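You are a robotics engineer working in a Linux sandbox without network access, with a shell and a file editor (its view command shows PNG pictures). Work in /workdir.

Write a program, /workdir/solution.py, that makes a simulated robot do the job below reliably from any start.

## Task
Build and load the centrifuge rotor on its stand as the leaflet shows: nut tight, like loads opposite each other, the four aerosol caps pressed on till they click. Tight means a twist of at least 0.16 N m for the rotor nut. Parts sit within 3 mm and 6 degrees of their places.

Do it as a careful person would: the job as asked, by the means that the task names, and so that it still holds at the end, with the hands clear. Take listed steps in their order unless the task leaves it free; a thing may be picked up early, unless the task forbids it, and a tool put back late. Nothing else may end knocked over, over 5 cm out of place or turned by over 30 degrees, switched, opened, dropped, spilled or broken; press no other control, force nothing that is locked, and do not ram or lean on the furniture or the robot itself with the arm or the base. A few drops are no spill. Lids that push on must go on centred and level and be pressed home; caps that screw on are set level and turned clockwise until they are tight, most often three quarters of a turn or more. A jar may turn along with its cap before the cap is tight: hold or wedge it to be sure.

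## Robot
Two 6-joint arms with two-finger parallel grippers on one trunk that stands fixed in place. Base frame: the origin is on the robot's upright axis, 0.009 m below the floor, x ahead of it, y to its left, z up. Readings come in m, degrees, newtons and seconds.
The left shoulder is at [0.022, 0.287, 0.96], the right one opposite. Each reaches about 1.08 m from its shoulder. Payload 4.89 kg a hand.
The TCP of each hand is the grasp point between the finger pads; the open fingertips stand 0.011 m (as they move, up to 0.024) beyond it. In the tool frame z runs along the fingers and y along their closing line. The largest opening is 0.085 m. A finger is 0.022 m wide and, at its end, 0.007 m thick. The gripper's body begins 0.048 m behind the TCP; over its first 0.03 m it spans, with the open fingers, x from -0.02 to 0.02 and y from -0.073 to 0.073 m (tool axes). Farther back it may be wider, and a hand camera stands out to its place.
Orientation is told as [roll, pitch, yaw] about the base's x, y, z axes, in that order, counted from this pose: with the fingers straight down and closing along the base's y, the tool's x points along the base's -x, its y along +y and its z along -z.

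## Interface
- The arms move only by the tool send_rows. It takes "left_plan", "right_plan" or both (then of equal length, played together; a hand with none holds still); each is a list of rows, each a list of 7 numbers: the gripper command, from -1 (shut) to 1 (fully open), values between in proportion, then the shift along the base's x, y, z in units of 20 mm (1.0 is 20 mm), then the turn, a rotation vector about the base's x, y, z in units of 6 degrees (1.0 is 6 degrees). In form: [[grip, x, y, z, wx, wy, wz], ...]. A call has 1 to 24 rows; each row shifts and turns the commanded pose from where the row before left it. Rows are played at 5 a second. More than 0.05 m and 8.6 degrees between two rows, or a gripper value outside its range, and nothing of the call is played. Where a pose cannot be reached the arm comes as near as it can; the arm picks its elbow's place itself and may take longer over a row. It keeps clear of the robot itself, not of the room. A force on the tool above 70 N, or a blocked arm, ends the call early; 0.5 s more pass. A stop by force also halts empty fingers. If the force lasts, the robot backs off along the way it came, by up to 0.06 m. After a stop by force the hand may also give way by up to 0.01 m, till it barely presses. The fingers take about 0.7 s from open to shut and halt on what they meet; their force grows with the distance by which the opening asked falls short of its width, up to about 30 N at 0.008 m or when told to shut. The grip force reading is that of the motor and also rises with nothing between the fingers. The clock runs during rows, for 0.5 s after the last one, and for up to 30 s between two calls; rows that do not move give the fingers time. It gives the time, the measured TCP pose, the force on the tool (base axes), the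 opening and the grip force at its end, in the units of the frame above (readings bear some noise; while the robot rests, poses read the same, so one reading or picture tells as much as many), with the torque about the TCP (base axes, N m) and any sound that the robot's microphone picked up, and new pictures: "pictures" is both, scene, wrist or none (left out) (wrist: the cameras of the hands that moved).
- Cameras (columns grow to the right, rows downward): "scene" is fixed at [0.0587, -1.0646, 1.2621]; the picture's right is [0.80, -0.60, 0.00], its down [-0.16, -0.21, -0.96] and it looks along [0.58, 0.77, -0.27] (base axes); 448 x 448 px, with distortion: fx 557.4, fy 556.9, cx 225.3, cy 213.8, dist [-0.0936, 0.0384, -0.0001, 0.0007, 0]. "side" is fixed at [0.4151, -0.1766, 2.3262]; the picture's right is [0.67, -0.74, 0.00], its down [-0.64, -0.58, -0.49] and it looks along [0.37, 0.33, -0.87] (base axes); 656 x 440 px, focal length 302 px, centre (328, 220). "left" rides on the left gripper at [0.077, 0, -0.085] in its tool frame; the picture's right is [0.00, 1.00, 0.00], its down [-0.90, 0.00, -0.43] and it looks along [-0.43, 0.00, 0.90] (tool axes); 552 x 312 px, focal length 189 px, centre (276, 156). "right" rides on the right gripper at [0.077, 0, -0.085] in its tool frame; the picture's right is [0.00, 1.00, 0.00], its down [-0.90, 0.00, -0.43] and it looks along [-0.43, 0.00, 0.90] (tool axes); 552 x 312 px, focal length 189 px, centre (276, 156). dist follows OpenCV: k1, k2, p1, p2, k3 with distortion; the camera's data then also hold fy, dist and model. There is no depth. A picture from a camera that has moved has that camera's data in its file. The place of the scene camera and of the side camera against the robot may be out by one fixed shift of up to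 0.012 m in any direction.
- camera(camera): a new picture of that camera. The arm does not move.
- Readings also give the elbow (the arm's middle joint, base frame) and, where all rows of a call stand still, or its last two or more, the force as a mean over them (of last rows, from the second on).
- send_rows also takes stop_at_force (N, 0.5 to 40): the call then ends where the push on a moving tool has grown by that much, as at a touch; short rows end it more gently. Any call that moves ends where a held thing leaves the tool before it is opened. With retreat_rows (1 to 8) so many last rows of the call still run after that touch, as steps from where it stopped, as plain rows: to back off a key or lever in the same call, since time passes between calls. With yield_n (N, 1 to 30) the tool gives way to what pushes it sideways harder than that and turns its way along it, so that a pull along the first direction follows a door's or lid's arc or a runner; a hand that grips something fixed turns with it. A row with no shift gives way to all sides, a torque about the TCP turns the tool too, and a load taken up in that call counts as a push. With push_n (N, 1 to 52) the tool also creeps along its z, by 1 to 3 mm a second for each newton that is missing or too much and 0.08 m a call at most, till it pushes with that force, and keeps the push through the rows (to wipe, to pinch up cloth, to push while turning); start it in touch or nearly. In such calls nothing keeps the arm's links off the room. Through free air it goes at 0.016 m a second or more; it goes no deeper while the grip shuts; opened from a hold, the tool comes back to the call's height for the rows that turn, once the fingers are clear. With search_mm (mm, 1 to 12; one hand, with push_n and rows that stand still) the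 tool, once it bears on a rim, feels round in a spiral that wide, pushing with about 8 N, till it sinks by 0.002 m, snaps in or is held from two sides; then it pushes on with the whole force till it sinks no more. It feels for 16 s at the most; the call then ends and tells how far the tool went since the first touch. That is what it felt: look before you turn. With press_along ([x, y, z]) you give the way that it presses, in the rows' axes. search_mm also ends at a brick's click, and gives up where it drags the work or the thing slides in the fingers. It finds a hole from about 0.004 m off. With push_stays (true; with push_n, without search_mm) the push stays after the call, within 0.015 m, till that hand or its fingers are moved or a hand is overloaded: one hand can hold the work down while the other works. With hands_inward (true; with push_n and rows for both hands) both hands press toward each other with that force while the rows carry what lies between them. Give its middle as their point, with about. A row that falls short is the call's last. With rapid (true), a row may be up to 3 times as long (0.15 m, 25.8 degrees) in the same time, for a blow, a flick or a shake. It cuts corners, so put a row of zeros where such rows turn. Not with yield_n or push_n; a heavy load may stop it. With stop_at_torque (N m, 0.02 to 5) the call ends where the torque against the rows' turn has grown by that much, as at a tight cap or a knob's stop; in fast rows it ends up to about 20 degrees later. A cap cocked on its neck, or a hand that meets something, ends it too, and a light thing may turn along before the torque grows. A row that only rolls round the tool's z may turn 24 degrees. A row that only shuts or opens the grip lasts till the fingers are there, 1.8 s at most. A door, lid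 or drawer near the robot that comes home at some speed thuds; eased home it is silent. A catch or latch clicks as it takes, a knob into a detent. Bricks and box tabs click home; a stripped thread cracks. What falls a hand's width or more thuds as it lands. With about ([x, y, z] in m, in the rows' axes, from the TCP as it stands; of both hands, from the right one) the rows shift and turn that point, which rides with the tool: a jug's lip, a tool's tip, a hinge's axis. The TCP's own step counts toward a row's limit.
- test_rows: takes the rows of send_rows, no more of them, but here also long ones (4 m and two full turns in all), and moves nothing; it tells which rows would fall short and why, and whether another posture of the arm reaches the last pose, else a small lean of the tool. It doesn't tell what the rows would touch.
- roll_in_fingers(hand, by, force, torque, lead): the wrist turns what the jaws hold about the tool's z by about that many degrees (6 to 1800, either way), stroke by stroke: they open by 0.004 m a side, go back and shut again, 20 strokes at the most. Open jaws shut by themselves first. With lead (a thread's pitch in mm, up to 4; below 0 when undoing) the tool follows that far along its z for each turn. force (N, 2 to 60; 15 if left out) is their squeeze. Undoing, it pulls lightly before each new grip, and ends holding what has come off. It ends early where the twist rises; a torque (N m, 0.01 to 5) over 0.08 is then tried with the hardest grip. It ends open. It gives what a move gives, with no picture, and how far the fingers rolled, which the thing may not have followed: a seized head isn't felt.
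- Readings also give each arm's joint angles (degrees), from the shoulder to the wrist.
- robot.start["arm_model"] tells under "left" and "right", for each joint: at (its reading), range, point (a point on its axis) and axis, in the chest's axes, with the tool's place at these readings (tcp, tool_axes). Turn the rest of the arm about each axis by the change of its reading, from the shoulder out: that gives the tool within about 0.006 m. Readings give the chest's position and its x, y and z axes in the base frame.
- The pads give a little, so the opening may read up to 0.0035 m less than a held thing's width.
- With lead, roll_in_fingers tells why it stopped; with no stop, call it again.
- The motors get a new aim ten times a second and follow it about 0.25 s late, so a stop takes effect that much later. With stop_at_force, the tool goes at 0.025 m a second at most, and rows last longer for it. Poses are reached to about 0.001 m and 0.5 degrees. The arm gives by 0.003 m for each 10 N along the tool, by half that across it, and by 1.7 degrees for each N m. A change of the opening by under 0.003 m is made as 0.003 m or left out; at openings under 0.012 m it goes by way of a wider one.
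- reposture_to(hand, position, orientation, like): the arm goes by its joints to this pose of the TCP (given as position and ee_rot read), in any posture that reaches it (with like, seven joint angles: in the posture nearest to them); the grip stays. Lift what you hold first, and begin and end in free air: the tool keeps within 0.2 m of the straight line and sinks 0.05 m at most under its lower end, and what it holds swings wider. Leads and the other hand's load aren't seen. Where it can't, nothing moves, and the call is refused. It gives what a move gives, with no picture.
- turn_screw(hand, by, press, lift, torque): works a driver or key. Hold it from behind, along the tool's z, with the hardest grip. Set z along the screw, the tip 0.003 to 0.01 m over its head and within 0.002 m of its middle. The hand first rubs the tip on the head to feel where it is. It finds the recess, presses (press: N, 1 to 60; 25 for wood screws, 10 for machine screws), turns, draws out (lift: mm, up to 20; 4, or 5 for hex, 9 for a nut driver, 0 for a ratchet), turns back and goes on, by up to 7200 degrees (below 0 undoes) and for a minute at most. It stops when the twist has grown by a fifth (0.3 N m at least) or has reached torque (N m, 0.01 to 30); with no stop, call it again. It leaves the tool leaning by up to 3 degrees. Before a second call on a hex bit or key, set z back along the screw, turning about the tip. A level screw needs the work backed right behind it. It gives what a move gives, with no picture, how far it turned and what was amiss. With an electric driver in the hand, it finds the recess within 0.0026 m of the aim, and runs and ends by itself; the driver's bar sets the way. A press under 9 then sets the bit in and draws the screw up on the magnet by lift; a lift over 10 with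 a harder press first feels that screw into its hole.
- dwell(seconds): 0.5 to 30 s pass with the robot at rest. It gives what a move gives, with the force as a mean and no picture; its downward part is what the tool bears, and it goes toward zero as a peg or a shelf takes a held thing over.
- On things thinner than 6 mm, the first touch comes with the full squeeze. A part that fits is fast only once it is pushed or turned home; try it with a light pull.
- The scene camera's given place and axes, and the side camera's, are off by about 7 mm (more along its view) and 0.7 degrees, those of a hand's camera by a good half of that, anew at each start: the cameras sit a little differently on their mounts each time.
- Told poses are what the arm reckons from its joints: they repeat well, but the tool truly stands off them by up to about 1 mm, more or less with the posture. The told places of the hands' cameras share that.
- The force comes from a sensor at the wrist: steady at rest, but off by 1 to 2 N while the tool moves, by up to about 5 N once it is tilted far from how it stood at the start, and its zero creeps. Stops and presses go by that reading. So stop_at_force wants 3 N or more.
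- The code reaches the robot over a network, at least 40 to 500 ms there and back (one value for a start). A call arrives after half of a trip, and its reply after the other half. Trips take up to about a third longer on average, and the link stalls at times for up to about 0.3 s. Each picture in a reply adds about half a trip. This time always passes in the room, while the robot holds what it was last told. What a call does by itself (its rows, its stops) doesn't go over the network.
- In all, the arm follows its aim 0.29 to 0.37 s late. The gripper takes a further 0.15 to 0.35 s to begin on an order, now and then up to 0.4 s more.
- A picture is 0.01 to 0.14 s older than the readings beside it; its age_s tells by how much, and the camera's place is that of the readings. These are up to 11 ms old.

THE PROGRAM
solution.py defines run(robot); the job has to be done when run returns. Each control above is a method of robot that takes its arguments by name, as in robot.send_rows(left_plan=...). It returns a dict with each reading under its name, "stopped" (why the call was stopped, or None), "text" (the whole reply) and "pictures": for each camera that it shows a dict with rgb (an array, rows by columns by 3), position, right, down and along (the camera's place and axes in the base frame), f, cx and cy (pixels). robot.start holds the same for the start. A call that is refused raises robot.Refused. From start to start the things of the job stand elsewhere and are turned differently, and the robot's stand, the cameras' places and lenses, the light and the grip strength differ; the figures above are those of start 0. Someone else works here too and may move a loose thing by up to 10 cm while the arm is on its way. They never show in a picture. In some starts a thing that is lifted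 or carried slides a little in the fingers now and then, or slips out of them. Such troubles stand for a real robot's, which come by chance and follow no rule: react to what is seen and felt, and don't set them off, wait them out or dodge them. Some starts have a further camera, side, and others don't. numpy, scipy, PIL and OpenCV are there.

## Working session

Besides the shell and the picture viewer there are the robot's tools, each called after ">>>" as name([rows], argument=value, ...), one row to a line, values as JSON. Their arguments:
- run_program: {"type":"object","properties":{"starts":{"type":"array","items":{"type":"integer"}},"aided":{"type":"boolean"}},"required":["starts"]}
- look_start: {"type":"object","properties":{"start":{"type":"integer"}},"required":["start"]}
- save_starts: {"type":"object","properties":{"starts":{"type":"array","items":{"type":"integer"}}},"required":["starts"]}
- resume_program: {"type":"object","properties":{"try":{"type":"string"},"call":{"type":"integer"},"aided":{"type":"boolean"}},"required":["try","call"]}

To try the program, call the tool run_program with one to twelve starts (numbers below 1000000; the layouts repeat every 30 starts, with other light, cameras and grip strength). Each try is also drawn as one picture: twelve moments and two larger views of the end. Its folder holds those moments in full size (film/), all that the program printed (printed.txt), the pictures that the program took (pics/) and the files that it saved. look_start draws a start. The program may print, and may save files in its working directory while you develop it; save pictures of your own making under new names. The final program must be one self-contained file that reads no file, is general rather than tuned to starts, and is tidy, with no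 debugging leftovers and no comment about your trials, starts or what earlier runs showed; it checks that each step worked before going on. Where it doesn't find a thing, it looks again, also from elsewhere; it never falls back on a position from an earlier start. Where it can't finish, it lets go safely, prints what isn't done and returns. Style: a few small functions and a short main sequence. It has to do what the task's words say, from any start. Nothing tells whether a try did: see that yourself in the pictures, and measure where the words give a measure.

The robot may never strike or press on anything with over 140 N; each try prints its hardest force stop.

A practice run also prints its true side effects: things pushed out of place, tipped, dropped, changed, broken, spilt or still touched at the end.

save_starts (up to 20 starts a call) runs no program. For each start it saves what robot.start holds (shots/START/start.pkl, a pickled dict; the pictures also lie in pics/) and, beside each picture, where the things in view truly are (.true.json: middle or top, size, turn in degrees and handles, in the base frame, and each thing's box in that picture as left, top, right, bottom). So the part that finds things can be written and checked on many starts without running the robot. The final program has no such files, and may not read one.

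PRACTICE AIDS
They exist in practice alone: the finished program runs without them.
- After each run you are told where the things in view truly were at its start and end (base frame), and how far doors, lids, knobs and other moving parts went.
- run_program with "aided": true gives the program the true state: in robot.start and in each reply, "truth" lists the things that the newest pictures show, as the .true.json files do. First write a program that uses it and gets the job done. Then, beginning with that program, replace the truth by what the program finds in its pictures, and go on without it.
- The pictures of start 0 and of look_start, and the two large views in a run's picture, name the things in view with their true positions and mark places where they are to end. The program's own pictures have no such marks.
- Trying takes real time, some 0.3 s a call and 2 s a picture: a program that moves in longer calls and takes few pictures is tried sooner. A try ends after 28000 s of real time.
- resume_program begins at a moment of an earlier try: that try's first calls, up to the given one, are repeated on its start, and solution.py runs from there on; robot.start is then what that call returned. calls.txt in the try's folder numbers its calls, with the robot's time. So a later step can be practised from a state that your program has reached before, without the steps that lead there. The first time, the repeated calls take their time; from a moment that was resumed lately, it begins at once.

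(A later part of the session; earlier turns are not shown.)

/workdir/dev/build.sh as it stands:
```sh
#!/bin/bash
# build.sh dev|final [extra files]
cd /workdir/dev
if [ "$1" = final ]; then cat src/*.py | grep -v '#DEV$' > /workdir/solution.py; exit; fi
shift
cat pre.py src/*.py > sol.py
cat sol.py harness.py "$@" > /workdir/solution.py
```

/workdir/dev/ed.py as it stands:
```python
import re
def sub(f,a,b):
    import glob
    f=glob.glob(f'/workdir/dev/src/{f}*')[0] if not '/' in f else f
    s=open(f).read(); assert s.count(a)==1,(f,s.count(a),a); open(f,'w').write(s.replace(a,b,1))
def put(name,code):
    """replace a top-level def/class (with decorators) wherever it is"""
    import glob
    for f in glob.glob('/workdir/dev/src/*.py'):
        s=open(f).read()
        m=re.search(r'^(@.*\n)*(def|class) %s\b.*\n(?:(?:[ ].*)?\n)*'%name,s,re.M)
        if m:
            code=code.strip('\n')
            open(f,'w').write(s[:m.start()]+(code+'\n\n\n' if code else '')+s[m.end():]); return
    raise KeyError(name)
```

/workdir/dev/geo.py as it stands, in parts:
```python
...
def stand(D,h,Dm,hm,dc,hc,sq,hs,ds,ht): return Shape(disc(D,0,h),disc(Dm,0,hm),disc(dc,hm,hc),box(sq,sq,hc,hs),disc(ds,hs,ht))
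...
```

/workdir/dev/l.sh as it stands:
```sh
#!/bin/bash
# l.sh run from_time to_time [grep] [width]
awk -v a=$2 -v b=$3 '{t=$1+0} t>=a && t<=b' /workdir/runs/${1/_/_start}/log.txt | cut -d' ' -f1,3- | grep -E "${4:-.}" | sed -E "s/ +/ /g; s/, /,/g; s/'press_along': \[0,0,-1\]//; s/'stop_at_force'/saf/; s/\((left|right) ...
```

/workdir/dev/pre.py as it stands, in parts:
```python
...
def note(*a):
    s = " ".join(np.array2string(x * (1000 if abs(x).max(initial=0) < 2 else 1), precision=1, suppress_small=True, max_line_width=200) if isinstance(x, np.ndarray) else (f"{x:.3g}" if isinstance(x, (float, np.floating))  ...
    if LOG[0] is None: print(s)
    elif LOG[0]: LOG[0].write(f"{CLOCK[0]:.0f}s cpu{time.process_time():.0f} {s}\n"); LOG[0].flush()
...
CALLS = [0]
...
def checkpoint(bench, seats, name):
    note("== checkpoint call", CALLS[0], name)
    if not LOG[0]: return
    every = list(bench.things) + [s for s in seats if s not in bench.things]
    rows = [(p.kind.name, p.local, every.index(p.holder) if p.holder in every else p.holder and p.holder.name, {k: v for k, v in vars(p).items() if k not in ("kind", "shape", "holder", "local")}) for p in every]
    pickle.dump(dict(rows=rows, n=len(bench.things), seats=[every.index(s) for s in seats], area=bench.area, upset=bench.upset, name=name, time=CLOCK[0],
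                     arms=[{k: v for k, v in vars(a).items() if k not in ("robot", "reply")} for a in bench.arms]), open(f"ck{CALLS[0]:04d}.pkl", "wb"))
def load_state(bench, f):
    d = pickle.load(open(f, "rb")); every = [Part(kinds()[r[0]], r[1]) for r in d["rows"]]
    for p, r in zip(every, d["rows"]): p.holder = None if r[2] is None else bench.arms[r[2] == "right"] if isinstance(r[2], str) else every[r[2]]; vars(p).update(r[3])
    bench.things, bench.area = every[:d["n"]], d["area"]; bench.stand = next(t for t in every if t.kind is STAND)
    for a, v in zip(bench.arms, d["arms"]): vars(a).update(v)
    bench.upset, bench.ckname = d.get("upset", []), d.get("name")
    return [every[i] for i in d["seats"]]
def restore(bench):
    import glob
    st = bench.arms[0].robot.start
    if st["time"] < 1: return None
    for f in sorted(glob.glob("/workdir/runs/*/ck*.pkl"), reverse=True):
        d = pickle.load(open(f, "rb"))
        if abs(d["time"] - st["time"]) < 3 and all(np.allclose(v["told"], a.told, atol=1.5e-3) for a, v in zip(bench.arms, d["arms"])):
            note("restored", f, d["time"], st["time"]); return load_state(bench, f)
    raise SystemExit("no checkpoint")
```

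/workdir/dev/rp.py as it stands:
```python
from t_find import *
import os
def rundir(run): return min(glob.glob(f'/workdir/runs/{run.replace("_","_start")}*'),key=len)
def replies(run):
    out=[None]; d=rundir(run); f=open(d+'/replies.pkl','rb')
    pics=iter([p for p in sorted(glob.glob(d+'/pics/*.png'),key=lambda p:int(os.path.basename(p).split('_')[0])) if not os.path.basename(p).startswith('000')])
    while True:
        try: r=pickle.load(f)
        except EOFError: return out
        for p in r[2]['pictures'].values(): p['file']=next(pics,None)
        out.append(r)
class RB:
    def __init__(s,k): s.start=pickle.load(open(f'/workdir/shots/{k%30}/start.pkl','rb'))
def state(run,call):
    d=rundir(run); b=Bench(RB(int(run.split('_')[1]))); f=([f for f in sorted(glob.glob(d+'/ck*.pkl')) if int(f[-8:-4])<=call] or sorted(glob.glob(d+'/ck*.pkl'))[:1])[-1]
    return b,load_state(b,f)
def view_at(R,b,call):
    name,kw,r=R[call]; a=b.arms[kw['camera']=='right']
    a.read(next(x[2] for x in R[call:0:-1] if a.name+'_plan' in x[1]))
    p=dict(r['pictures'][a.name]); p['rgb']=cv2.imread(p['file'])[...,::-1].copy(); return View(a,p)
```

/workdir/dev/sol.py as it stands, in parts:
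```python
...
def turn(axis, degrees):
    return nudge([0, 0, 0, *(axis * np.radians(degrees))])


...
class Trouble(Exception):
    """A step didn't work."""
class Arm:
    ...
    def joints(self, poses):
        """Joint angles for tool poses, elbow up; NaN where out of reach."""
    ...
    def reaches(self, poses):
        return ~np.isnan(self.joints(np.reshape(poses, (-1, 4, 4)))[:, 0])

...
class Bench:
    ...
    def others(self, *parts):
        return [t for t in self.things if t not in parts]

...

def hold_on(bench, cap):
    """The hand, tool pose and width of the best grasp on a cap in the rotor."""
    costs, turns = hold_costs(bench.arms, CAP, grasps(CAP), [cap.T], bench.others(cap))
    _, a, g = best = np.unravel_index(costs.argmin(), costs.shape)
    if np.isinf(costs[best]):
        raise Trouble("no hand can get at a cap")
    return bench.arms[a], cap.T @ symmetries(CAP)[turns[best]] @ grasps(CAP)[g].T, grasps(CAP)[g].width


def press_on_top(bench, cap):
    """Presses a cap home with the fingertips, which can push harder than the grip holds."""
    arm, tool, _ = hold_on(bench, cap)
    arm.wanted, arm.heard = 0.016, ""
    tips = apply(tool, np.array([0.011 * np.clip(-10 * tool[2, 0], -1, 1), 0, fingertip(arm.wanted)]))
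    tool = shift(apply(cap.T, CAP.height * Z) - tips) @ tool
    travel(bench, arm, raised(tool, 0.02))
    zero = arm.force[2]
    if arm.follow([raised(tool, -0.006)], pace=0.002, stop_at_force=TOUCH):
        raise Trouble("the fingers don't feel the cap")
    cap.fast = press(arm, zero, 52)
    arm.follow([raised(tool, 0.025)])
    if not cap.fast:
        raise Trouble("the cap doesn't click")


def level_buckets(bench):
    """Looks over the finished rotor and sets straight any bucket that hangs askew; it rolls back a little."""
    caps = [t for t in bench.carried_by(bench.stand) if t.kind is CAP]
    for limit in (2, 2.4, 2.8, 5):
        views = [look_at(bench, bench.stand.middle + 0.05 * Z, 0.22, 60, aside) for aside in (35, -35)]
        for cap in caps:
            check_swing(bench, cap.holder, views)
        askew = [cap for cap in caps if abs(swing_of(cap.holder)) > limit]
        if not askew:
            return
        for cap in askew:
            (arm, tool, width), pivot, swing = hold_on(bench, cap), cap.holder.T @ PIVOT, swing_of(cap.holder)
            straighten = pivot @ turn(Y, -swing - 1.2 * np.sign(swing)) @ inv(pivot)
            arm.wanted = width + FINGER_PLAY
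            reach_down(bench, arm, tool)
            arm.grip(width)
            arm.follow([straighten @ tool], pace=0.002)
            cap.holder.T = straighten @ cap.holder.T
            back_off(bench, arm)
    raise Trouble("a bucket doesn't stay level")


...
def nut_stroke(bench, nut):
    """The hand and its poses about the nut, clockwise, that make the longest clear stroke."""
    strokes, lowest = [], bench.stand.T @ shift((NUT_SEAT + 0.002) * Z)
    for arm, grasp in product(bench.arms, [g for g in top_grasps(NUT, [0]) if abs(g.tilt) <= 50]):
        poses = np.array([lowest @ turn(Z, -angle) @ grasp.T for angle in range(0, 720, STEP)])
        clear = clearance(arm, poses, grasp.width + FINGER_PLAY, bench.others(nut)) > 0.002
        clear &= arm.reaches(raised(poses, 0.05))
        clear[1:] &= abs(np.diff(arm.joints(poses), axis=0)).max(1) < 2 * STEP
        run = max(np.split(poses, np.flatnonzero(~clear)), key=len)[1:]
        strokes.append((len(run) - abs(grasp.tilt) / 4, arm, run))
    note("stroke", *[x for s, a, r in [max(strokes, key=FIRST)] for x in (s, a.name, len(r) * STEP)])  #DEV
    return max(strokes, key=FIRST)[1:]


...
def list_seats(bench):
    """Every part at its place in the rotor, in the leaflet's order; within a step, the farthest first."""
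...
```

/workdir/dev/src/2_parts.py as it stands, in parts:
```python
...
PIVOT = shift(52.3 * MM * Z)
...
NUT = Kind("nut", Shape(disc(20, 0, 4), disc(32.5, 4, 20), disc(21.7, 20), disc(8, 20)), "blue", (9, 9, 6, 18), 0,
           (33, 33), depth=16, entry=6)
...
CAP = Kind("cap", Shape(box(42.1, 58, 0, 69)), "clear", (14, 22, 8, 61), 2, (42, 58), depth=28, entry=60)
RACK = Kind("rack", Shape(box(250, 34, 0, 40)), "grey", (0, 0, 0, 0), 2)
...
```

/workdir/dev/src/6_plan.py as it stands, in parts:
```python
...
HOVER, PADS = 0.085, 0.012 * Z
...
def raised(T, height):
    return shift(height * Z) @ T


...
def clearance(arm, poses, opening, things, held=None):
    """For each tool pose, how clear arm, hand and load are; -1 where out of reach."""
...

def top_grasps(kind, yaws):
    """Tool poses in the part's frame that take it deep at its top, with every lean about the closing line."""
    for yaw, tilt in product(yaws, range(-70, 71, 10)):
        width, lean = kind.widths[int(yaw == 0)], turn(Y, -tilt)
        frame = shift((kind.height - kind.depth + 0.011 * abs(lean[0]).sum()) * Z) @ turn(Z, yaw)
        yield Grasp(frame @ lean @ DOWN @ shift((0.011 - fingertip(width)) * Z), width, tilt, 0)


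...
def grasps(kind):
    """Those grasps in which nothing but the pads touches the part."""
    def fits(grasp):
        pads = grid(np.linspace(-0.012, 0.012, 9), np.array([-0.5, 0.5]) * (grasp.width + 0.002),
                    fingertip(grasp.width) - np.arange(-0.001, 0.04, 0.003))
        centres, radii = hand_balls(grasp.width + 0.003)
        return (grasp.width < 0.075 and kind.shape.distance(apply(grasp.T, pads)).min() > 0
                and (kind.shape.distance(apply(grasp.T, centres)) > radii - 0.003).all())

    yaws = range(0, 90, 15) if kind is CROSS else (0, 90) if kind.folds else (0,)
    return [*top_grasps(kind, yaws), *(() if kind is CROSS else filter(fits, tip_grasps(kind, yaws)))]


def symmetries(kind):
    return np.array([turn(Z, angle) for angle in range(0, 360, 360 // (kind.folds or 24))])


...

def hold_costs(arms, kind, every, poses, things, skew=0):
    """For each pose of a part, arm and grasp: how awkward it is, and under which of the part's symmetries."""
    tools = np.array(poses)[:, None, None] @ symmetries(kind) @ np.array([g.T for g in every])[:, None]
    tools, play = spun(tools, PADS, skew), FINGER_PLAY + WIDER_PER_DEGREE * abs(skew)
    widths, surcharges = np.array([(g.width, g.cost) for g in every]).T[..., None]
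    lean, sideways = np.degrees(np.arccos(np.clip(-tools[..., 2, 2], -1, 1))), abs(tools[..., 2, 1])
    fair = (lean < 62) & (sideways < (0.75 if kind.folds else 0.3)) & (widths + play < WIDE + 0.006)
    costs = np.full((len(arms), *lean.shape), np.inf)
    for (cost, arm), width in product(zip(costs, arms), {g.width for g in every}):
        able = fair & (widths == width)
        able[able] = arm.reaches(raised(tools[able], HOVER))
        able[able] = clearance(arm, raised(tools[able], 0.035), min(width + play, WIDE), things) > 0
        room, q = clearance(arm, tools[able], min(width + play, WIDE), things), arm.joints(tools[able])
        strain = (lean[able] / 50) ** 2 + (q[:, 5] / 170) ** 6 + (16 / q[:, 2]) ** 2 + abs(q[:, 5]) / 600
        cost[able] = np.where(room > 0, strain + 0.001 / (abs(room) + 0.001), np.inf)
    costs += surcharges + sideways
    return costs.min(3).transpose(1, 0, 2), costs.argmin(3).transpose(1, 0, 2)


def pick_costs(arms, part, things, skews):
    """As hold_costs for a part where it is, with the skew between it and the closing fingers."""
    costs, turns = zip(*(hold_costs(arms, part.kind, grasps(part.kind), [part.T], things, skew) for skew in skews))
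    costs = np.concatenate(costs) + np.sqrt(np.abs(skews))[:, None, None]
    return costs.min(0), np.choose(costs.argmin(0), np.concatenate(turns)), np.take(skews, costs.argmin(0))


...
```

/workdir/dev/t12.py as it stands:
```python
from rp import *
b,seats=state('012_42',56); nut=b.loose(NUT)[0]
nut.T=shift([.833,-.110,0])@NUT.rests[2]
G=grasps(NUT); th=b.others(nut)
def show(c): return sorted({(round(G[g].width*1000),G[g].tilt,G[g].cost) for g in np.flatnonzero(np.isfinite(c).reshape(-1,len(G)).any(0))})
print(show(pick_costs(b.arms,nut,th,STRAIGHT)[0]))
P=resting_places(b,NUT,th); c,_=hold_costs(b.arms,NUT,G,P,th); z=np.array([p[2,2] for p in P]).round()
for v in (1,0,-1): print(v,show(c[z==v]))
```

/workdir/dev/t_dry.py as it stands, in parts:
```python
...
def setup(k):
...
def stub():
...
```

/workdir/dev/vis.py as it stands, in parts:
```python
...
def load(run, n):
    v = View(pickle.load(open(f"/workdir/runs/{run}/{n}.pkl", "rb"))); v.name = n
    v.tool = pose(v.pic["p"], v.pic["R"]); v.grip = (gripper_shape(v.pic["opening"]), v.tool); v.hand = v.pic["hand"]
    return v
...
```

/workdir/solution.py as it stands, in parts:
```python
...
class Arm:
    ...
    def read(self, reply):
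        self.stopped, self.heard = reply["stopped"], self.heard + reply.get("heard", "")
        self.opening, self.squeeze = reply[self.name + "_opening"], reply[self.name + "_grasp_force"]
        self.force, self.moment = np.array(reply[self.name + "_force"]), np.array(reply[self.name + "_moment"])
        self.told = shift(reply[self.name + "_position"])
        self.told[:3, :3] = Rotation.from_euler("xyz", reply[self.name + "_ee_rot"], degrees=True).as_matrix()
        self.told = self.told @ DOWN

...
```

```bash
cd /workdir/dev && ./build.sh dev && cat > t13.py <<'E'
from t_dry import *
stub()
for k in range(30):
    b=setup(k); seats=list_seats(b); b.things=[b.stand,*seats,*[t for t in b.things if t.kind is RACK]]; o=[]
    for cap in seats[-4:]:
        c,_=hold_costs(b.arms,CAP,grasps(CAP),[cap.T],b.others(cap)); g=grasps(CAP)[np.unravel_index(c.argmin(),c.shape)[2]]
        o.append('%.1f/%d/%d%s'%(c.min(),g.width*1000,g.tilt,'t'*(g.cost>0)))
    print(k,*o,end=' | ')
E
python3 t13.py; echo; python3 t12.py | head -1; time python3 t_dry.py "range(0,30)"
```

```text
0 0.4/58/20 0.2/42/10 0.2/42/10 0.1/58/0 | 1 0.8/58/30 0.3/42/10 0.2/42/10 0.2/58/10 | 2 0.7/58/30 0.3/42/10 0.2/42/10 0.2/58/10 | 3 0.3/58/10 0.2/42/10 0.2/42/0 0.1/58/0 | 4 0.8/58/30 0.5/42/20 0.2/42/10 0.2/58/10 | 5 0.4/58/10 0.2/42/10 0.2/42/0 0.2/58/0 | 6 inf/58/-70 0.6/42/30 0.4/42/20 0.3/58/10 | 7 0.4/58/10 0.2/42/10 0.2/42/0 0.2/58/0 | 8 0.6/58/20 0.4/42/20 0.2/42/10 0.2/58/10 | 9 0.7/58/30 0.3/42/10 0.3/42/10 0.2/58/10 | 10 0.4/58/20 0.2/42/10 0.2/42/0 0.2/58/0 | 11 0.4/58/20 0.2/42/10 0.2/42/10 0.1/58/0 | 12 0.5/58/20 0.2/42/10 0.2/42/10 0.2/58/0 | 13 0.5/58/20 0.2/42/10 0.2/42/10 0.2/58/10 | 14 0.8/58/30 0.4/42/20 0.3/42/10 0.2/58/10 | 15 0.4/42/20 0.4/58/10 0.2/42/0 0.2/42/0 | 16 0.4/58/10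 0.2/42/10 0.2/42/0 0.1/58/0 | 17 0.4/58/20 0.2/42/10 0.2/42/0 0.2/58/0 | 18 0.3/58/10 0.3/42/10 0.2/42/0 0.2/58/0 | 19 0.5/58/20 0.3/42/10 0.2/42/10 0.1/58/0 | 20 0.5/58/20 0.4/42/20 0.2/42/10 0.2/58/0 | 21 0.6/58/20 0.4/42/20 0.2/42/10 0.2/58/0 | 22 0.4/58/10 0.3/42/10 0.2/42/0 0.2/58/0 | 23 0.3/58/10 0.2/42/10 0.2/42/0 0.1/58/0 | 24 0.4/58/10 0.3/42/10 0.2/42/0 0.1/58/0 | 25 0.5/58/20 0.2/42/10 0.2/42/10 0.2/58/0 | 26 0.3/58/10 0.2/42/10 0.2/42/0 0.2/58/0 | 27 0.5/58/20 0.2/42/10 0.2/42/10 0.2/58/0 | 28 0.4/58/20 0.2/42/10 0.2/42/0 0.1/58/0 | 29 0.5/58/20 0.2/42/10 0.2/42/10 0.2/58/0 | 
[(33, -160, 0.5), (33, -140, 0.5), (33, 120, 0.5), (33, 140, 0.5), (33, 160, 0.5), (33, 180, 0.5)]
0 cpu17 t675 n258 cR10 nR10 [r 336 t0] bR20 bL10 bR20 bL10 yaL10 yaR30 raR20 raL0 rtR20 ytR10 ytR10 ytR0 ytR0 rtR0 cR20 cL10 cL30 cL0
1 cpu15 t715 n283 cR10 nR10 [r 152 t20] bL30 bL10 bL30 bL10 yaL10 yaL30 raR30 raL30 rtR30 ytL20 ytR20 ytR10 ytR10 rtR0 cR30 cL10 cR-50 cL60
2 cpu19 t738 n290 cR10 nL10 [l 160 t10] bL20 bR10 bL0 bL0 yaL20 yaL10 raL20 raL0 rtL20 ytR10 ytR10 ytL20 ytR20 rtR10 cL30 cR10 cL10 ~cL80 cL50
3 cpu20 t686 n276 cL30 nL10 [l 336 t0] bL10 bL10 bL0 ~abL50s14 ~abL0 bL0 yaL10 ~ayaL-40s14 ~ayaL0 yaL0 raL10 raL0 rtL10 ytL10 ytL10 ytL10 ytL10 rtL20 cL10 cL10 cL10 ~acL-60s-28 ~acL0 cL0
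4 cpu20 t725 n292 cR10 nL30 [r 144 t20] ~bL0 bR30 bL20 bL40 bL50 yaL20 yaR40 raR30 raR10 rtR30 ytR20 ytR20 ytR10 ytR10 rtR0 cR30 cR20 cR10 cL10
5 cpu21 t673 n265 cR10 nL0 [l 328 t0] bL10 bL10 bL10 bL10 yaL10 yaL0 raL10 raL10 rtL10 ytR10 ytR0 ytL10 ytL10 rtR0 cL10 cL10 cL40 ~acL20s-14 ~acL0 cL0
6 cpu15 t742 n310 cR30 nL20 [l 104 t30] bL50 bL40 bL20 bL40 yaR20 yaL20 raL40 raL10 rtL40 ytR30 ytR20 ytL20 ytL20 rtR20 cL-50 cL40 cL20 cR50
7 cpu18 t665 n258 cR10 nL0 [l 328 t0] bL10 bL10 bL10 bL0 yaL10 yaL0 raL10 raL30 rtL20 ytR10 ytR10 ytL10 ytR20 rtR0 cL10 cL10 cL10 cL40
8 cpu16 t727 n283 cR10 nL30 [r 168 t10] bR20 bL20 bR20 bL30 yaL20 yaR20 raR20 raL30 rtR20 ytR20 ytR20 ytR10 ytR10 rtR0 cR20 cL20 cR10 cL10
9 cpu17 t676 n283 cR40 nL10 [l 144 t10] bL20 bL10 ~bL20 bL10 bL30 yaL10 yaL10 raL30 raL0 rtL30 ytL10 ytL10 ytL10 ytL20 rtL20 cL30 cL10 cL10 cL50
10 cpu18 t656 n255 cR10 nL10 [l 328 t0] bL10 bR0 bL10 bL40 yaL10 yaL0 raL20 raL30 rtR20 ytR0 ytR0 ytR10 ytR10 rtR0 cL20 cL10 cL10 cL10
11 cpu18 t642 n255 cR20 nL0 [l 328 t0] bL10 bL10 bL10 bL0 yaL10 yaL0 raL10 raL40 rtL20 ytL10 ytL10 ytL10 ytL20 rtR10 cL20 cL10 cL10 cL10
12 cpu17 t692 n263 cR10 nL10 [l 336 t0] bL20 bR10 bL10 bL0 yaR10 yaL20 raL20 raL10 rtL20 ytR10 ytR10 ytL20 ytR20 rtR0 cL20 cL10 cL0 cR50
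13 cpu17 t685 n262 cR10 nL20 [r 336 t0] bR20 bL10 bL20 bL0 yaL10 yaL20 raL30 raL20 rtR20 ytL10 ytL10 ytR0 ytR0 rtR0 cR20 cL10 cR40 cL10
14 cpu16 t736 n294 cR10 nL20 [r 136 t20] bL40 bL10 bL40 bL10 yaL10 yaL60 raR30 raL10 rtR30 ytL20 ytR20 ytR10 ytR10 rtR10 cR30 cL20 cR10 cR0
15 cpu18 t645 n255 cR20 nL10 [l 336 t0] bL10 bL10 bL10 bL10 yaL10 yaL20 raL10 raL0 rtL10 ytL10 ytL10 ytR10 rtR20 ytR-10 cL10 cL10 cL0 cL0
16 cpu22 t716 n272 cR10 nL10 [l 328 t0] bL10 bL0 bL10 bL40 yaL0 yaL0 raR10 raL10 ytL10 rtR10 ytL10 ytR0 rtR0 ytR0 cL10 cL10 cL30 ~acR40s14 ~acR0 cL0
17 cpu19 t671 n258 cR10 nL10 [l 336 t0] bL10 bL10 bL10 bL10 yaL10 yaL-40 raL10 raL0 rtR20 ytR10 ytR0 ytL10 ytR10 rtR0 cL20 cL10 cL-60 cL50
18 cpu22 t665 n264 cR20 ~ayaL10 ~ayaL0 nL10 [l 328 t0] bL10 bL10 bL0 bL10 yaL10 yaL0 raL10 raL0 ytL10 rtL10 ytL10 ytL0 rtR10 ytL10 cL10 cL10 cL0 cL0
19 cpu19 t640 n258 cL20 nL10 [l 336 t0] bL20 bL10 bL10 bL10 yaL10 ~ayaL50s28 ~ayaL0 yaL0 raL20 raL0 rtL20 ytL10 ytL10 ytL10 ytL10 rtL10 cL20 cL10 cL10 cL50
20 cpu18 t686 n266 cR10 nR20 [r 336 t0] bR20 bL20 bR30 bL10 yaL30 ~yaL20 yaR10 raR20 raL10 rtR20 ytR20 ytR10 ytR10 ytR0 rtR0 cR20 cR20 cR10 cR0
21 cpu16 t659 n270 cR30 nL10 [l 168 t10] bL20 bL10 bL10 bL10 yaL10 yaL30 raL20 raL0 rtL20 ytL20 ytL10 ytL10 ytL20 rtR10 cL20 cL20 cL10 cL0
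22 cpu17 t640 n254 cR20 nL0 [l 328 t0] bL10 bL10 bL10 bL10 yaL10 yaL0 raL10 raL0 rtL10 ytL10 ytL10 ytL10 ytL20 rtR10 cL10 cL10 cL0 cL0
23 cpu16 t693 n265 cR0 nR10 [r 328 t0] bR20 bL20 bR20 bL20 yaR10 yaL40 raR10 raL10 rtR10 ytR10 ytR0 ytR0 ytR0 rtR0 cR10 cR10 cR0 cL10
24 cpu16 t680 n263 cR0 nR10 [r 328 t0] bR10 bL30 bL40 bL30 yaR10 yaR10 raR30 raL20 rtR10 ytR10 ytR10 ytR0 ytR0 rtR0 cR10 cL20 cR-50 cL50
25 cpu19 t678 n260 cR10 nR10 [l 336 t0] bL20 bL10 bL20 bL20 yaL10 yaR-30 raR20 raL0 rtR20 ytL10 ytR10 ytR0 ytR0 rtR0 cL20 cL0 cL10 cL50
26 cpu19 t679 n260 cR10 nL0 [l 328 t0] bL10 bL10 bL0 bL0 yaL10 yaL0 raL10 raL10 rtL10 ytL10 ytR10 ytL10 ytL10 rtR0 cL10 cR10 cL20 cL40
27 cpu17 t665 n257 cR10 nL10 [r 336 t0] bL20 bL10 bL20 bL30 yaL0 yaL30 raL20 raL0 rtR20 ytL10 ytR10 ytR10 ytR10 rtR0 cR20 cL0 cL20 cL10
28 cpu18 t674 n259 cR10 nR10 [l 328 t0] bR10 bL0 bL10 bL10 yaL10 yaL30 raL20 raL0 rtR10 ytL10 ytR10 ytR0 ytR0 rtR0 cL20 cL0 cL20 cL50
29 cpu19 t707 n270 cR10 nR10 [l 328 t0] bL20 bL10 bL20 ~abL50s28 ~abL0 bL0 yaR10 yaL10 raL20 raR0 rtL20 ytR10 ytR10 ytR20 ytR20 rtR0 cL20 cR10 cL10 cL0
real	9m0.441s
user	8m59.406s
sys	0m0.896s
```

```bash
cd /workdir/dev && cat > t14.py <<'E'
from t_dry import *
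stub()
for k in (6,14,4,1):
    b=setup(k); seats=list_seats(b); b.things=[b.stand,*seats]; cap=seats[-4]; print(k,b.stand.T[:2,3],cap.T[:3,3],cap.T[:2,0].round(2))
    for arm in b.arms:
        o=[]
        for g in grasps(CAP):
            for S in symmetries(CAP):
                T=cap.T@S@g.T
                if T[2,2]>-.2: continue
                r=clearance(arm,T[None],g.width+.011,b.others(cap))[0]
                if r>-0.004: o.append('%d/%d%s:%.0f,h%d,q%d'%(g.width*1000,g.tilt,'t'*(g.cost>0),r*1000,10*sum(arm.reaches([raised(T,h/100) for h in range(1,13)])),arm.joints(T[None])[0,5]))
        print('  ',arm.name,*o)
print(b.arms[0].robot.start['arm_model']['left']['range'])
E
python3 t14.py
```

```text
6 [0.956 0.03 ] [1.02795614 0.03251276 0.081     ] [1.   0.03]
   left 58/-50:-3,h120,q-166 58/-40:0,h0,q-164 58/-40t:2,h50,q-164
   right
14 [ 0.906 -0.041] [ 0.97790133 -0.03723181  0.081     ] [1.   0.05]
   left 58/-50:-3,h120,q-161 58/-40:0,h90,q-159 58/-40t:2,h110,q-159
   right 58/-40:0,h120,q-169 58/-30:4,h120,q-168 58/30:4,h120,q11 58/-40t:2,h120,q-168 58/-20t:-3,h0,q-167 58/20t:-3,h0,q12
4 [ 0.911 -0.073] [ 0.98298903 -0.07425657  0.081     ] [ 1.   -0.02]
   left 58/-50:-3,h100,q-163
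   right 58/-50:-3,h120,q-168 58/-40:0,h120,q-167 58/-30:4,h120,q-166 58/30:4,h120,q13 58/-40t:2,h120,q-167 58/-20t:14,h10,q-165 58/20t:14,h10,q14 58/-20t:-3,h40,q-165 58/20t:-3,h40,q14
1 [ 0.889 -0.026] [ 0.96098903 -0.02474343  0.081     ] [1.   0.02]
   left 58/-50:-3,h120,q-163 58/-40:0,h120,q-161 58/-30:4,h60,q-160 58/30:4,h60,q19 58/-40t:2,h120,q-161
   right 58/-50:-3,h120,q-167 58/-40:0,h120,q-166 58/-30:4,h120,q-165 58/-20:9,h0,q-164 58/20:9,h0,q15 58/30:4,h120,q14 58/-40t:2,h120,q-166 58/-20t:14,h20,q-164 58/20t:14,h20,q15 58/-20t:-3,h60,q-164 58/20t:-3,h60,q15
[[-170.0, 170.0], [-95.0, 112.0], [0.0, 0.0], [2.0, 164.0], [-66.0, 273.0], [-170.0, 170.0], [-175.0, 175.0]]
```

```bash
cd /workdir/dev && python3 - <<'E'
from ed import *
sub('6_','''def top_grasps(kind, yaws):
    """Tool poses in the part's frame that take it deep at its top, with every lean about the closing line."""''','''def top_grasps(kind, yaws, depth):
    """Tool poses in the part's frame that reach so deep below its top, with every lean about the closing line."""''')
sub('6_','kind.height - kind.depth + 0.011','kind.height - depth + 0.011')
sub('6_','[*top_grasps(kind, yaws),','[*top_grasps(kind, yaws, kind.depth),')
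sub('8_','top_grasps(NUT, [0])','top_grasps(NUT, [0], NUT.depth)')
sub('6_','things, skew=0):','things, skew=0, hover=HOVER):')
sub('6_','arm.reaches(raised(tools[able], HOVER))','arm.reaches(raised(tools[able], hover))')
sub('6_','''    costs, turns = zip(*(hold_costs(arms, part.kind, grasps(part.kind), [part.T], things, skew) for skew in skews))
''','''    every = grasps(part.kind)
    costs, turns = zip(*(hold_costs(arms, part.kind, every, [part.T], things, skew, 0.05) for skew in skews))
''')
put('hold_on','''
def hold_on(bench, cap):
    """The hand, tool pose and width of the best grasp on a cap in the rotor."""
    every = list(top_grasps(CAP, (0, 90), 0.018))
    costs, turns = hold_costs(bench.arms, CAP, every, [cap.T], bench.others(cap), hover=0.05)
    _, a, g = best = np.unravel_index(costs.argmin(), costs.shape)
    if np.isinf(costs[best]):
        raise Trouble("no hand can get at a cap")
    return bench.arms[a], cap.T @ symmetries(CAP)[turns[best]] @ every[g].T, every[g].width
''')
E
./build.sh dev; cat > t13.py <<'E'
from t_dry import *
stub(); G=list(top_grasps(CAP,(0,90),.018))
for k in range(30):
    b=setup(k); seats=list_seats(b); b.things=[b.stand,*seats,*[t for t in b.things if t.kind is RACK]]; o=[]
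    for cap in seats[-4:-2]:
        c,_=hold_costs(b.arms,CAP,G,[cap.T],b.others(cap),hover=.05); g=G[np.unravel_index(c.argmin(),c.shape)[2]]
        o.append('%.1f/%d'%(c.min(),np.isfinite(c).sum()))
    print(k,*o,end=' | ')
E
python3 t13.py; grep -h "checkpoint" ../runs/012_start63/log.txt | awk '$1+0>600' | head -4;  grep -h "checkpoint" ../runs/012_start42/log.txt | awk '$1+0>450' | head -2
```

```text
0 0.4/21 0.2/46 | 1 0.7/8 0.3/38 | 2 0.6/14 0.3/37 | 3 0.3/14 0.2/30 | 4 0.7/5 0.5/28 | 5 0.4/28 0.2/45 | 6 2.9/1 0.6/15 | 7 0.4/22 0.2/44 | 8 0.6/13 0.4/28 | 9 0.6/1 0.3/22 | 10 0.4/28 0.2/44 | 11 0.4/11 0.2/44 | 12 0.4/18 0.2/40 | 13 0.5/17 0.2/34 | 14 0.7/5 0.4/34 | 15 0.4/23 0.4/20 | 16 0.3/29 0.2/39 | 17 0.4/28 0.2/40 | 18 0.3/22 0.3/27 | 19 0.4/2 0.3/35 | 20 0.5/14 0.4/36 | 21 0.6/9 0.4/32 | 22 0.4/20 0.3/39 | 23 0.3/19 0.2/40 | 24 0.4/19 0.3/33 | 25 0.4/28 0.2/43 | 26 0.3/22 0.2/42 | 27 0.5/22 0.2/44 | 28 0.4/30 0.2/46 | 29 0.5/20 0.2/41 | 602s cpu24 == checkpoint call 320 yellow tube
612s cpu25 == checkpoint call 327 recover
622s cpu25 == checkpoint call 335 yellow tube
643s cpu26 == checkpoint call 349 yellow tube
456s cpu14 == checkpoint call 174 recover
469s cpu17 == checkpoint call 182 bucket
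```

```bash
cd /workdir/dev && cat > t13.py <<'E'
from t_dry import *
stub(); rng=np.random.default_rng(0)
for depth,hover in ((.018,.05),(.014,.04)):
  G=list(top_grasps(CAP,(0,90),depth))
  for k in (1,3,4,6,9,11,14,19,21):
    o=[]
    for i in range(12):
        b=setup(k); seats=list_seats(b); b.things=[b.stand,*seats]; dz=rng.uniform(-.01,.01)
        for a in b.arms: a.origin=a.origin+dz*Z
        for j,cap in enumerate(seats[-4:]): cap.holder.T=cap.holder.T@PIVOT@turn(Y,rng.choice([-1,1])*(6.5 if j==0 else 2.6))@inv(PIVOT)
        cap=seats[-4]
        c,_=hold_costs(b.arms,CAP,G,[cap.T],b.others(cap),hover=hover)
        o.append(np.isfinite(c).sum())
    print(k,*o,end=' | ')
  print()
E
python3 t13.py
```

```text
1 8 14 8 14 8 14 14 14 8 14 8 8 | 3 10 10 10 18 18 10 10 10 10 10 10 10 | 4 8 5 8 8 8 8 5 8 5 8 8 5 | 6 1 1 1 1 1 1 1 1 1 1 1 1 | 9 2 2 2 2 2 2 2 2 2 2 2 2 | 11 5 20 5 5 20 20 5 20 5 5 5 20 | 14 8 5 8 5 8 5 8 5 8 5 8 8 | 19 9 11 9 2 2 2 9 9 9 9 9 2 | 21 6 14 14 12 6 6 14 6 6 14 6 6 | 
1 16 16 14 8 16 14 8 8 8 16 16 16 | 3 18 18 18 10 10 18 10 18 18 10 10 10 | 4 5 5 9 5 5 5 8 9 5 8 9 8 | 6 1 1 1 1 3 1 1 1 1 1 1 1 | 9 2 2 2 2 2 2 2 2 2 2 2 2 | 11 22 5 20 20 20 5 21 21 5 21 5 20 | 14 8 9 8 5 5 9 5 5 5 9 9 9 | 19 2 2 11 2 2 2 2 12 11 2 2 2 | 21 14 6 14 14 6 6 6 6 6 6 6 15 | 
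```

```bash
cd /workdir/dev && python3 - <<'E'
from ed import *
put('hold_on','''
def hold_on(bench, cap):
    """The hand, tool pose and width of the best grasp on a cap in the rotor, if there is one."""
    every = list(top_grasps(CAP, (0, 90), 0.018))
    costs, turns = hold_costs(bench.arms, CAP, every, [cap.T], bench.others(cap), hover=0.05)
    _, a, g = best = np.unravel_index(costs.argmin(), costs.shape)
    if np.isfinite(costs[best]):
        return bench.arms[a], cap.T @ symmetries(CAP)[turns[best]] @ every[g].T, every[g].width
    return None
''')
sub('8_','''    arm, tool, _ = hold_on(bench, cap)
''','''    if not hold_on(bench, cap):
        raise Trouble("no hand can get at a cap")
    arm, tool, _ = hold_on(bench, cap)
''')
sub('8_','''        for cap in askew:
''','''        for cap in filter(lambda cap: hold_on(bench, cap), askew):
''')
E
sed -i 's/upset=bench.upset, name/upset=bench.upset, last={k.name: v for k, v in bench.last_seen.items()}, name/; s/^    bench.upset, bench.ckname = .*/&\n    bench.last_seen = {kinds()[k]: v for k, v in d.get("last", {}).items()}/' pre.py; ./build.sh dev; ls ../runs | head -30; head -3 ../runs/012_start63/calls.txt; sed -n 347,351p ../runs/012_start63/calls.txt | cut -c1-150;  grep -h "checkpoint" ../runs/012_start63/log.txt | awk '$1+0>640' | head -3
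```

```text
003_start3
004_start0
005_start0
006_start0
007_start0
008_start1
008_start24
008_start3
008_start6
008_start8
008_start9
009_start0
009_start1
010_start0
010_start1
011_start30
011_start31
011_start32
011_start33
011_start34
011_start36
011_start38
011_start39
012_start35
012_start37
012_start40
012_start41
012_start42
012_start43
012_start44
1 3.1 s send_rows
2 5.3 s send_rows
3 5.4 s camera
347 641.3 s send_rows
348 642.7 s send_rows
349 642.7 s camera
350 646.4 s send_rows
351 646.5 s camera
643s cpu26 == checkpoint call 349 yellow tube
667s cpu27 == checkpoint call 363 yellow tube
667s cpu27 == checkpoint call 363 recover
```

>>> resume_program(try="012_start63", call=363)

```text
start 63: the program ran to its end; ended at 667 s after 0 calls; force stops 0; side effects: none; picture: runs/013_start63/film.png
truly, at the start (base frame, m): rotor stand middle [0.883, 0.209, 0.804], turned -84.0 degrees; rotor cross middle [0.943, -0.044, 0.773], turned 112.0 degrees; rotor bucket middle [0.683, 0.273, 0.787], turned 55.0 degrees; yellow tube adapter middle [1.051, 0.136, 0.791], turned 179.0 degrees; short yellow sample tube middle [0.77, 0.0, 0.796], turned -84.0 degrees; short yellow sample tube middle [0.774, -0.038, 0.796], turned -84.0 degrees; rotor bucket middle [0.839, 0.547, 0.787], turned -10.0 degrees; red tube adapter middle [0.753, 0.511, 0.791], turned 72.0 degrees; long red sample tube middle [0.778, -0.075, 0.808], turned -84.0 degrees; rotor bucket middle [0.659, 0.563, 0.787], turned 20.0 degrees; yellow tube adapter middle [0.885, 0.384, 0.791], turned -21.0 degrees; short yellow sample tube middle [0.782, -0.113, 0.796], turned -84.0 degrees; short yellow sample tube middle [0.786, -0.151, 0.796], turned -84.0 degrees;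 rotor bucket middle [1.105, 0.569, 0.787], turned -37.0 degrees; red tube adapter middle [0.78, 0.383, 0.791], turned -30.0 degrees; long red sample tube middle [0.79, -0.189, 0.808], turned -84.0 degrees
truly, at the end (base frame, m): rotor stand middle [0.883, 0.209, 0.804], turned -84.0 degrees; rotor cross middle [0.883, 0.209, 0.822], turned 97.0 degrees; rotor bucket middle [0.891, 0.138, 0.8], turned 97.0 degrees; yellow tube adapter middle [0.872, 0.28, 0.81], turned -83.0 degrees; short yellow sample tube middle [0.901, 0.138, 0.841], turned -30.0 degrees; short yellow sample tube middle [0.884, 0.065, 0.757], turned -46.0 degrees; rotor bucket middle [0.873, 0.28, 0.8], turned -83.0 degrees; red tube adapter middle [0.811, 0.201, 0.81], turned 7.0 degrees; long red sample tube middle [0.953, 0.218, 0.836], turned -52.0 degrees; rotor bucket middle [0.954, 0.218, 0.8], turned 7.0 degrees; yellow tube adapter middle [0.89, 0.137, 0.81], turned -83.0 degrees; short yellow sample tube middle [0.879, 0.134, 0.841], turned -16.0 degrees; short yellow sample tube middle [0.883, 0.283, 0.841], turned -35.0 degrees; rotor bucket middle [0.812, 0.201, 0.8], turned 7.0 degrees; red tube adapter middle [0.953, 0.218, 0.81], turned 7.0 degrees; long red sample tube middle [0.79, -0.189, 0.808], turned -84.0 degrees
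^^^^^^^
  File "solution.py", line 1705, in persist
    return step(bench, *details)
  File "solution.py", line 1766, in survey
    SEATS[:] = restore(bench) or []
               ~~~~~~~^^^^^^^
  File "solution.py", line 50, in restore
    raise SystemExit("no checkpoint")
SystemExit: no checkpoint
```

```bash
cd /workdir/dev && head -3 ../runs/013_start63/log.txt | cut -c1-200; ls ../runs/013_start63; python3 -c "
import pickle
d=pickle.load(open('/workdir/runs/012_start63/ck0363.pkl','rb')); print(d['time'],d['name'],[a['told'][:3,3] for a in d['arms']])"; tail -3 ../runs/013_start63/calls.txt; ./l.sh 012_63 655 668
```

```text
667s cpu1 Traceback (most recent call last):
  File "solution.py", line 1788, in run
    try: _run(Logged(robot))
calls.txt
film
film.png
log.txt
pics
printed.txt
solution.py
667.2 recover [array([0.8934, 0.2803, 0.9326]), array([ 0.4805, -0.5207,  1.0787])]
361 665.9 s send_rows
362 667.2 s send_rows
363 667.3 s camera
658s #356 l23 [888.5 336. 960.4] [1.4,-9.6,-7.7] F [-0.9,-0.2,1.1] o 0.0163 37 
659s #358 l2 [882.1 281.7 958.5] [0.9,-9.8,-7.5] F [-1.2,0.3,-0.7] o 0.0163 37.1 
659s hold 0.539 [0.1 0.4 0.1] [-0.0,-1.9,0.0] 0.428 [-2.5 0.4 3.3] [0.1,-0.7,-0.0] 
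659s [101] held
659s [102] swing [ 1.3 -0.1 0. ] [0.0,0.5,-0.2] now -0.471 0.739
665s #360 l15 {saf: 4} [884. 281.7 887.5] [0.4,-8.0,-7.5] F [-1.7,0.3,2.9] o 0.0163 36.9 
665s lowered [0.5 0. 0.1] [-0.1,-0.1,0.0]
666s #361 l1 [884.2 281.6 886.5] [0.4,-8.0,-7.5] F [-1.7,0.1,0.1] o 0.0271 0.1 
667s #362 l3 [893.4 280.3 932.6] [0.4,-8.0,-7.5] F [-1.3,-0.3,1.3] o 0.0271 0.1 
667s [103] swing [-1.8 0.1 -0.1] [-0.0,2.3,-0.2] now 1.86 0.722
667s [104] seated yellow tube 0.601
667s == checkpoint call 363 yellow tube
667s !! TROUBLE no hand can get at the yellow tube
667s == checkpoint call 363 recover
```

```bash
cd /workdir/dev && python3 - <<'E'
s=open('pre.py').read()
s=s[:s.index('def restore')]+'''CK = None
def restore(bench):
    st = bench.arms[0].robot.start
    if st["time"] < 1: return None
    note("restoring", pickle.loads(CK)["time"], st["time"], *[a.told[:3, 3] - v["told"][:3, 3] for a, v in zip(bench.arms, pickle.loads(CK)["arms"])])
    CALLS[0] = CKCALL
    return load_state(bench, CK)
'''
s=s.replace('d = pickle.load(open(f, "rb")); every','d = pickle.loads(f) if isinstance(f, bytes) else pickle.load(open(f, "rb")); every')
open('pre.py','w').write(s+'\n\n')
open('res.sh','w').write('''#!/bin/bash
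# res.sh 012_63 363 : dev build that resumes from that checkpoint
cd /workdir/dev
python3 -c "print('CKCALL, CK =', $2, ',', open('/workdir/runs/${1/_/_start}/ck%04d.pkl' % $2, 'rb').read())" > /tmp/ck.py
./build.sh dev /tmp/ck.py ${@:3}
''')
E
chmod +x res.sh; ./res.sh 012_63 363; tail -c 200 ../solution.py
```

```text
x00\x00\x00\x00\x00\x00\x00\x00\x00\x00\x00\x00\x00\x00\x00\x00\x00\x00\x00\x00\x00\x00\x00\x00\x00\x00\x00\x00\x00\xf0?\x94t\x94bj\xdd\x03\x00\x00K\x05j\xde\x03\x00\x00G?\xb5\xc2\x8f\\(\xf5\xc3ueu.'
```

>>> resume_program(try="012_start63", call=363)

```text
start 63: the program ran to its end; ended at 991 s after 179 calls; force stops 0; side effects: none; picture: runs/014_start63/film.png
truly, at the start (base frame, m): rotor stand middle [0.883, 0.209, 0.804], turned -84.0 degrees; rotor cross middle [0.943, -0.044, 0.773], turned 112.0 degrees; rotor bucket middle [0.683, 0.273, 0.787], turned 55.0 degrees; yellow tube adapter middle [1.051, 0.136, 0.791], turned 179.0 degrees; short yellow sample tube middle [0.77, 0.0, 0.796], turned -84.0 degrees; short yellow sample tube middle [0.774, -0.038, 0.796], turned -84.0 degrees; rotor bucket middle [0.839, 0.547, 0.787], turned -10.0 degrees; red tube adapter middle [0.753, 0.511, 0.791], turned 72.0 degrees; long red sample tube middle [0.778, -0.075, 0.808], turned -84.0 degrees; rotor bucket middle [0.659, 0.563, 0.787], turned 20.0 degrees; yellow tube adapter middle [0.885, 0.384, 0.791], turned -21.0 degrees; short yellow sample tube middle [0.782, -0.113, 0.796], turned -84.0 degrees; short yellow sample tube middle [0.786, -0.151, 0.796], turned -84.0 degrees; rotor bucket middle [1.105, 0.569, 0.787], turned -37.0 degrees; red tube adapter middle [0.78, 0.383, 0.791], turned -30.0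 degrees; long red sample tube middle [0.79, -0.189, 0.808], turned -84.0 degrees
truly, at the end (base frame, m): rotor stand middle [0.883, 0.209, 0.804], turned -84.0 degrees; rotor cross middle [0.882, 0.209, 0.822], turned 97.0 degrees; rotor bucket middle [0.891, 0.137, 0.8], turned 96.0 degrees; yellow tube adapter middle [0.873, 0.28, 0.81], turned -83.0 degrees; short yellow sample tube middle [0.902, 0.138, 0.841], turned -31.0 degrees; short yellow sample tube middle [0.861, 0.28, 0.841], turned -92.0 degrees; rotor bucket middle [0.873, 0.28, 0.8], turned -83.0 degrees; red tube adapter middle [0.811, 0.199, 0.81], turned 6.0 degrees; long red sample tube middle [0.954, 0.218, 0.836], turned -53.0 degrees; rotor bucket middle [0.953, 0.217, 0.8], turned 6.0 degrees; yellow tube adapter middle [0.891, 0.136, 0.81], turned -84.0 degrees; short yellow sample tube middle [0.879, 0.134, 0.841], turned -16.0 degrees; short yellow sample tube middle [0.883, 0.283, 0.841], turned -35.0 degrees; rotor bucket middle [0.811, 0.199, 0.8], turned 6.0 degrees; red tube adapter middle [0.953, 0.217, 0.81], turned 7.0 degrees; long red sample tube middle [0.81, 0.199, 0.836], turned -52.0 degrees
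Done.
```

```bash
cd /workdir/dev && ./l.sh 014_63 660 730 '' 170 | head -42; grep TROUBLE ../runs/014_start63/log.txt; ./res.sh 012_42 174
```

```text
667s restoring 667 667 [ 0.2 0.2 -0.1] [0.5 0.2 0.6]
667s !! TROUBLE resumed
667s == checkpoint call 363 recover
669s #364 l3 [893.3 280.6 978.8] [0.4,-8.0,-7.5] F [-0.6,0.1,-0.4] o 0.0271 0.1 
670s #365 l1 [908.1 277.8 974.7] [0.1,-7.4,-9.4] F [-1.7,-0.1,0.7] o 0.0847 0 
672s #367 l7 [878.3 267.4 974.5] [0.0,-17.5,40.6] F [-0.7,0.6,0.9] o 0.0847 0 
676s #369 l13 [883.4 296.2 974.4] [0.2,-17.2,-59.9] F [-1.6,0.0,-0.4] o 0.0847 0.1 
676s [1] again []
676s == checkpoint call 370 yellow tube
676s plan yellow tube 11.7 left (13,80,0) [854.7 36.6 6.9] [815. 373. 6.9] False
682s #371 l17 [874.6 55.3 833. ] [-0.1,9.0,44.2] F [-1.4,0.3,0.8] o 0.024 0.1 
682s [2] pick yellow tube [ 1.7 -1.6 -0. ] [-0. -0. 2.] 0.659
683s #373 l1 [861.5 40.1 811.4] [0.0,9.0,46.1] F [-0.9,0.0,1.1] o 0.024 0.1 
685s #374 l1 {saf: 4} [861.6 39.9 775.9] [0.1,9.1,46.1] F [-0.6,-0.6,0.7] o 0.024 0.1 
685s [3] close [0.9 0.5 0. ] [ -0. -0. 656.8] 0.732
686s #376 l1 [861.6 39.9 775.9] [0.0,9.1,46.1] F [-0.5,-0.7,0.9] o 0.0125 36.8 
691s #377 l20 [814.5 379.1 805.6] [0.0,9.0,91.3] F [-1.4,0.1,0.6] o 0.0125 37.2 
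691s hold 0.582 [-0. 0.9 -0. ] [0.0,-0.1,-0.3] 0.496 [ 0.1 1. -0.2] [0.0,-0.1,-0.3] 
691s [4] down
694s #379 l9 {saf: 4} [815.8 379.5 776.2] [0.0,9.0,91.3] F [-1.5,-0.5,3.3] o 0.0125 36.7 
694s lowered [-0.2 0.4 0.3] [0.2,0.0,0.3]
696s #380 l1 [815.9 379.5 775.1] [0.0,9.0,91.3] F [-1.2,0.4,1.4] o 0.0233 0 
697s #381 l3 [816. 388.9 818.4] [0.0,9.1,91.2] F [-1.7,-0.8,0.0] o 0.0233 0 
697s plan yellow tube 6.21 left (16,40,0) [816.1 372.5 6.9] [861.4 278.7 49.5] True
701s #383 l8 [814. 470.2 810.5] [0.2,49.1,91.6] F [-2.0,-0.2,0.4] o 0.0271 0.1 
701s [5] pick yellow tube [-0.5 -0.8 -0. ] [ 0. -0. -644.5] 0.586
703s #385 l1 [814.7 457.7 810.2] [0.2,49.1,91.1] F [-2.6,-0.4,0.8] o 0.0271 0 
705s #386 l1 {saf: 4} [814.4 457.1 776.1] [0.2,49.1,91.1] F [-2.4,-0.1,1.1] o 0.0271 0 
705s [6] close [ 0.2 -0.6 -0. ] [ 0. 0. 283.] 0.734
706s #388 l1 [814.3 457. 776. ] [-0.2,48.6,90.8] F [-2.2,0.0,1.4] o 0.0163 36.8 
711s #389 l19 [834.9 333.8 954.8] [-1.3,-40.4,7.5] F [-1.6,1.7,-0.3] o 0.0163 36.4 
712s #391 l2 [842.4 280.2 955.4] [-1.4,-40.3,7.7] F [-1.6,1.9,-0.5] o 0.0163 36.6 
712s hold 0.588 [0.3 0.1 0.2] [-0.3,-0.6,0.2] 0.557 [-1.2 0.1 2.6] [-0.4,-2.3,0.3] 
712s [7] held
712s [8] swing [1. 0.1 0.1] [-0.0,-0.5,0.1] now 1.38 0.771
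718s #393 l15 {saf: 4} [843.5 278.2 885.2] [-1.0,-40.1,7.9] F [-1.5,1.1,3.3] o 0.0163 36.8 
718s lowered [ 0.1 -0.1 1.1] [0.2,-0.2,0.1]
719s #394 l1 [843.2 278.5 883.2] [-1.0,-40.1,7.9] F [-1.7,1.2,0.3] o 0.0271 0.2 
720s #395 l3 [851.2 279.8 933.9] [-1.0,-40.0,7.9] F [-1.2,1.8,-0.5] o 0.0271 0 
720s [9] swing [0.5 0.1 0.1] [0.0,0.0,-0.0] now 1.4 0.815
720s [10] seated yellow tube 0.833
720s == checkpoint call 396 red tube
667s cpu0 !! TROUBLE resumed
```

>>> resume_program(try="012_start42", call=174)

```text
start 42: the program ran to its end; ended at 1310 s after 387 calls; force stops 0; side effects: none; picture: runs/015_start42/film.png
truly, at the start (base frame, m): rotor stand middle [0.849, 0.033, 0.787], turned -83.0 degrees; rotor cross middle [0.878, -0.286, 0.755], turned 105.0 degrees; rotor bucket middle [0.898, 0.203, 0.769], turned -88.0 degrees; yellow tube adapter middle [0.692, -0.037, 0.773], turned -134.0 degrees; short yellow sample tube middle [0.701, -0.159, 0.778], turned -88.0 degrees; short yellow sample tube middle [0.703, -0.197, 0.778], turned -88.0 degrees; rotor bucket middle [0.643, 0.12, 0.769], turned -85.0 degrees; red tube adapter middle [0.968, 0.236, 0.773], turned 166.0 degrees; long red sample tube middle [0.704, -0.235, 0.79], turned -88.0 degrees; rotor bucket middle [0.921, 0.316, 0.769], turned 139.0 degrees; yellow tube adapter middle [1.016, 0.419, 0.773], turned 171.0 degrees; short yellow sample tube middle [0.705, -0.273, 0.778], turned -88.0 degrees; short yellow sample tube middle [0.707, -0.311, 0.778], turned -88.0 degrees; rotor bucket middle [0.9, 0.44, 0.769], turned -170.0 degrees; red tube adapter middle [0.806, 0.384, 0.773], turned 7.0 degrees; long red sample tube middle [0.708, -0.349, 0.79], turned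 -88.0 degrees
truly, at the end (base frame, m): rotor stand middle [0.849, 0.033, 0.787], turned -83.0 degrees; rotor cross middle [0.849, 0.033, 0.804], turned 96.0 degrees; rotor bucket middle [0.777, 0.025, 0.782], turned -174.0 degrees; yellow tube adapter middle [0.856, -0.038, 0.792], turned -83.0 degrees; short yellow sample tube middle [0.844, -0.039, 0.823], turned -98.0 degrees; short yellow sample tube middle [0.867, -0.037, 0.823], turned -126.0 degrees; rotor bucket middle [0.857, -0.038, 0.782], turned -84.0 degrees; red tube adapter middle [0.777, 0.025, 0.792], turned -173.0 degrees; long red sample tube middle [0.918, 0.042, 0.818], turned -67.0 degrees; rotor bucket middle [0.84, 0.104, 0.782], turned 96.0 degrees; yellow tube adapter middle [0.84, 0.105, 0.792], turned 96.0 degrees; short yellow sample tube middle [0.851, 0.107, 0.823], turned -39.0 degrees; short yellow sample tube middle [0.828, 0.105, 0.823], turned -21.0 degrees; rotor bucket middle [0.921, 0.042, 0.782], turned -173.0 degrees; red tube adapter middle [0.92, 0.042, 0.792], turned 7.0 degrees; long red sample tube middle [0.778, 0.025, 0.818], turned -67.0 degrees
Done.
```

```bash
cd /workdir/dev && cat > tr.sh <<'E'
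#!/bin/bash
# tr.sh 016 : trouble summary
for r in /workdir/runs/$1_*; do echo "${r##*start} $(tail -1 $r/log.txt | cut -d' ' -f1,2) $(head -c 90 $r/printed.txt):" $(awk '/ plan /{k=$4" "$5; sub(/ [0-9.]+$/,"",k)} /TROUBLE/{t=$1; $1=$2=$3=$4=""; if ($0!=last || $0 ~ /slipped/) print t,"["k"]",$0";"; last=$0}' $r/log.txt | sed 's/the part slipped out of the fingers/SLIP/; s/a part is no longer where it was/moved/; s/the part is no longer between the fingers/gone/'); done
E
chmod +x tr.sh; ./tr.sh 015; ./build.sh dev
```

```text
42 1310s cpu50 Done.: 456s [] resumed; 482s [bucket] moved; 1044s [cap] SLIP;
```

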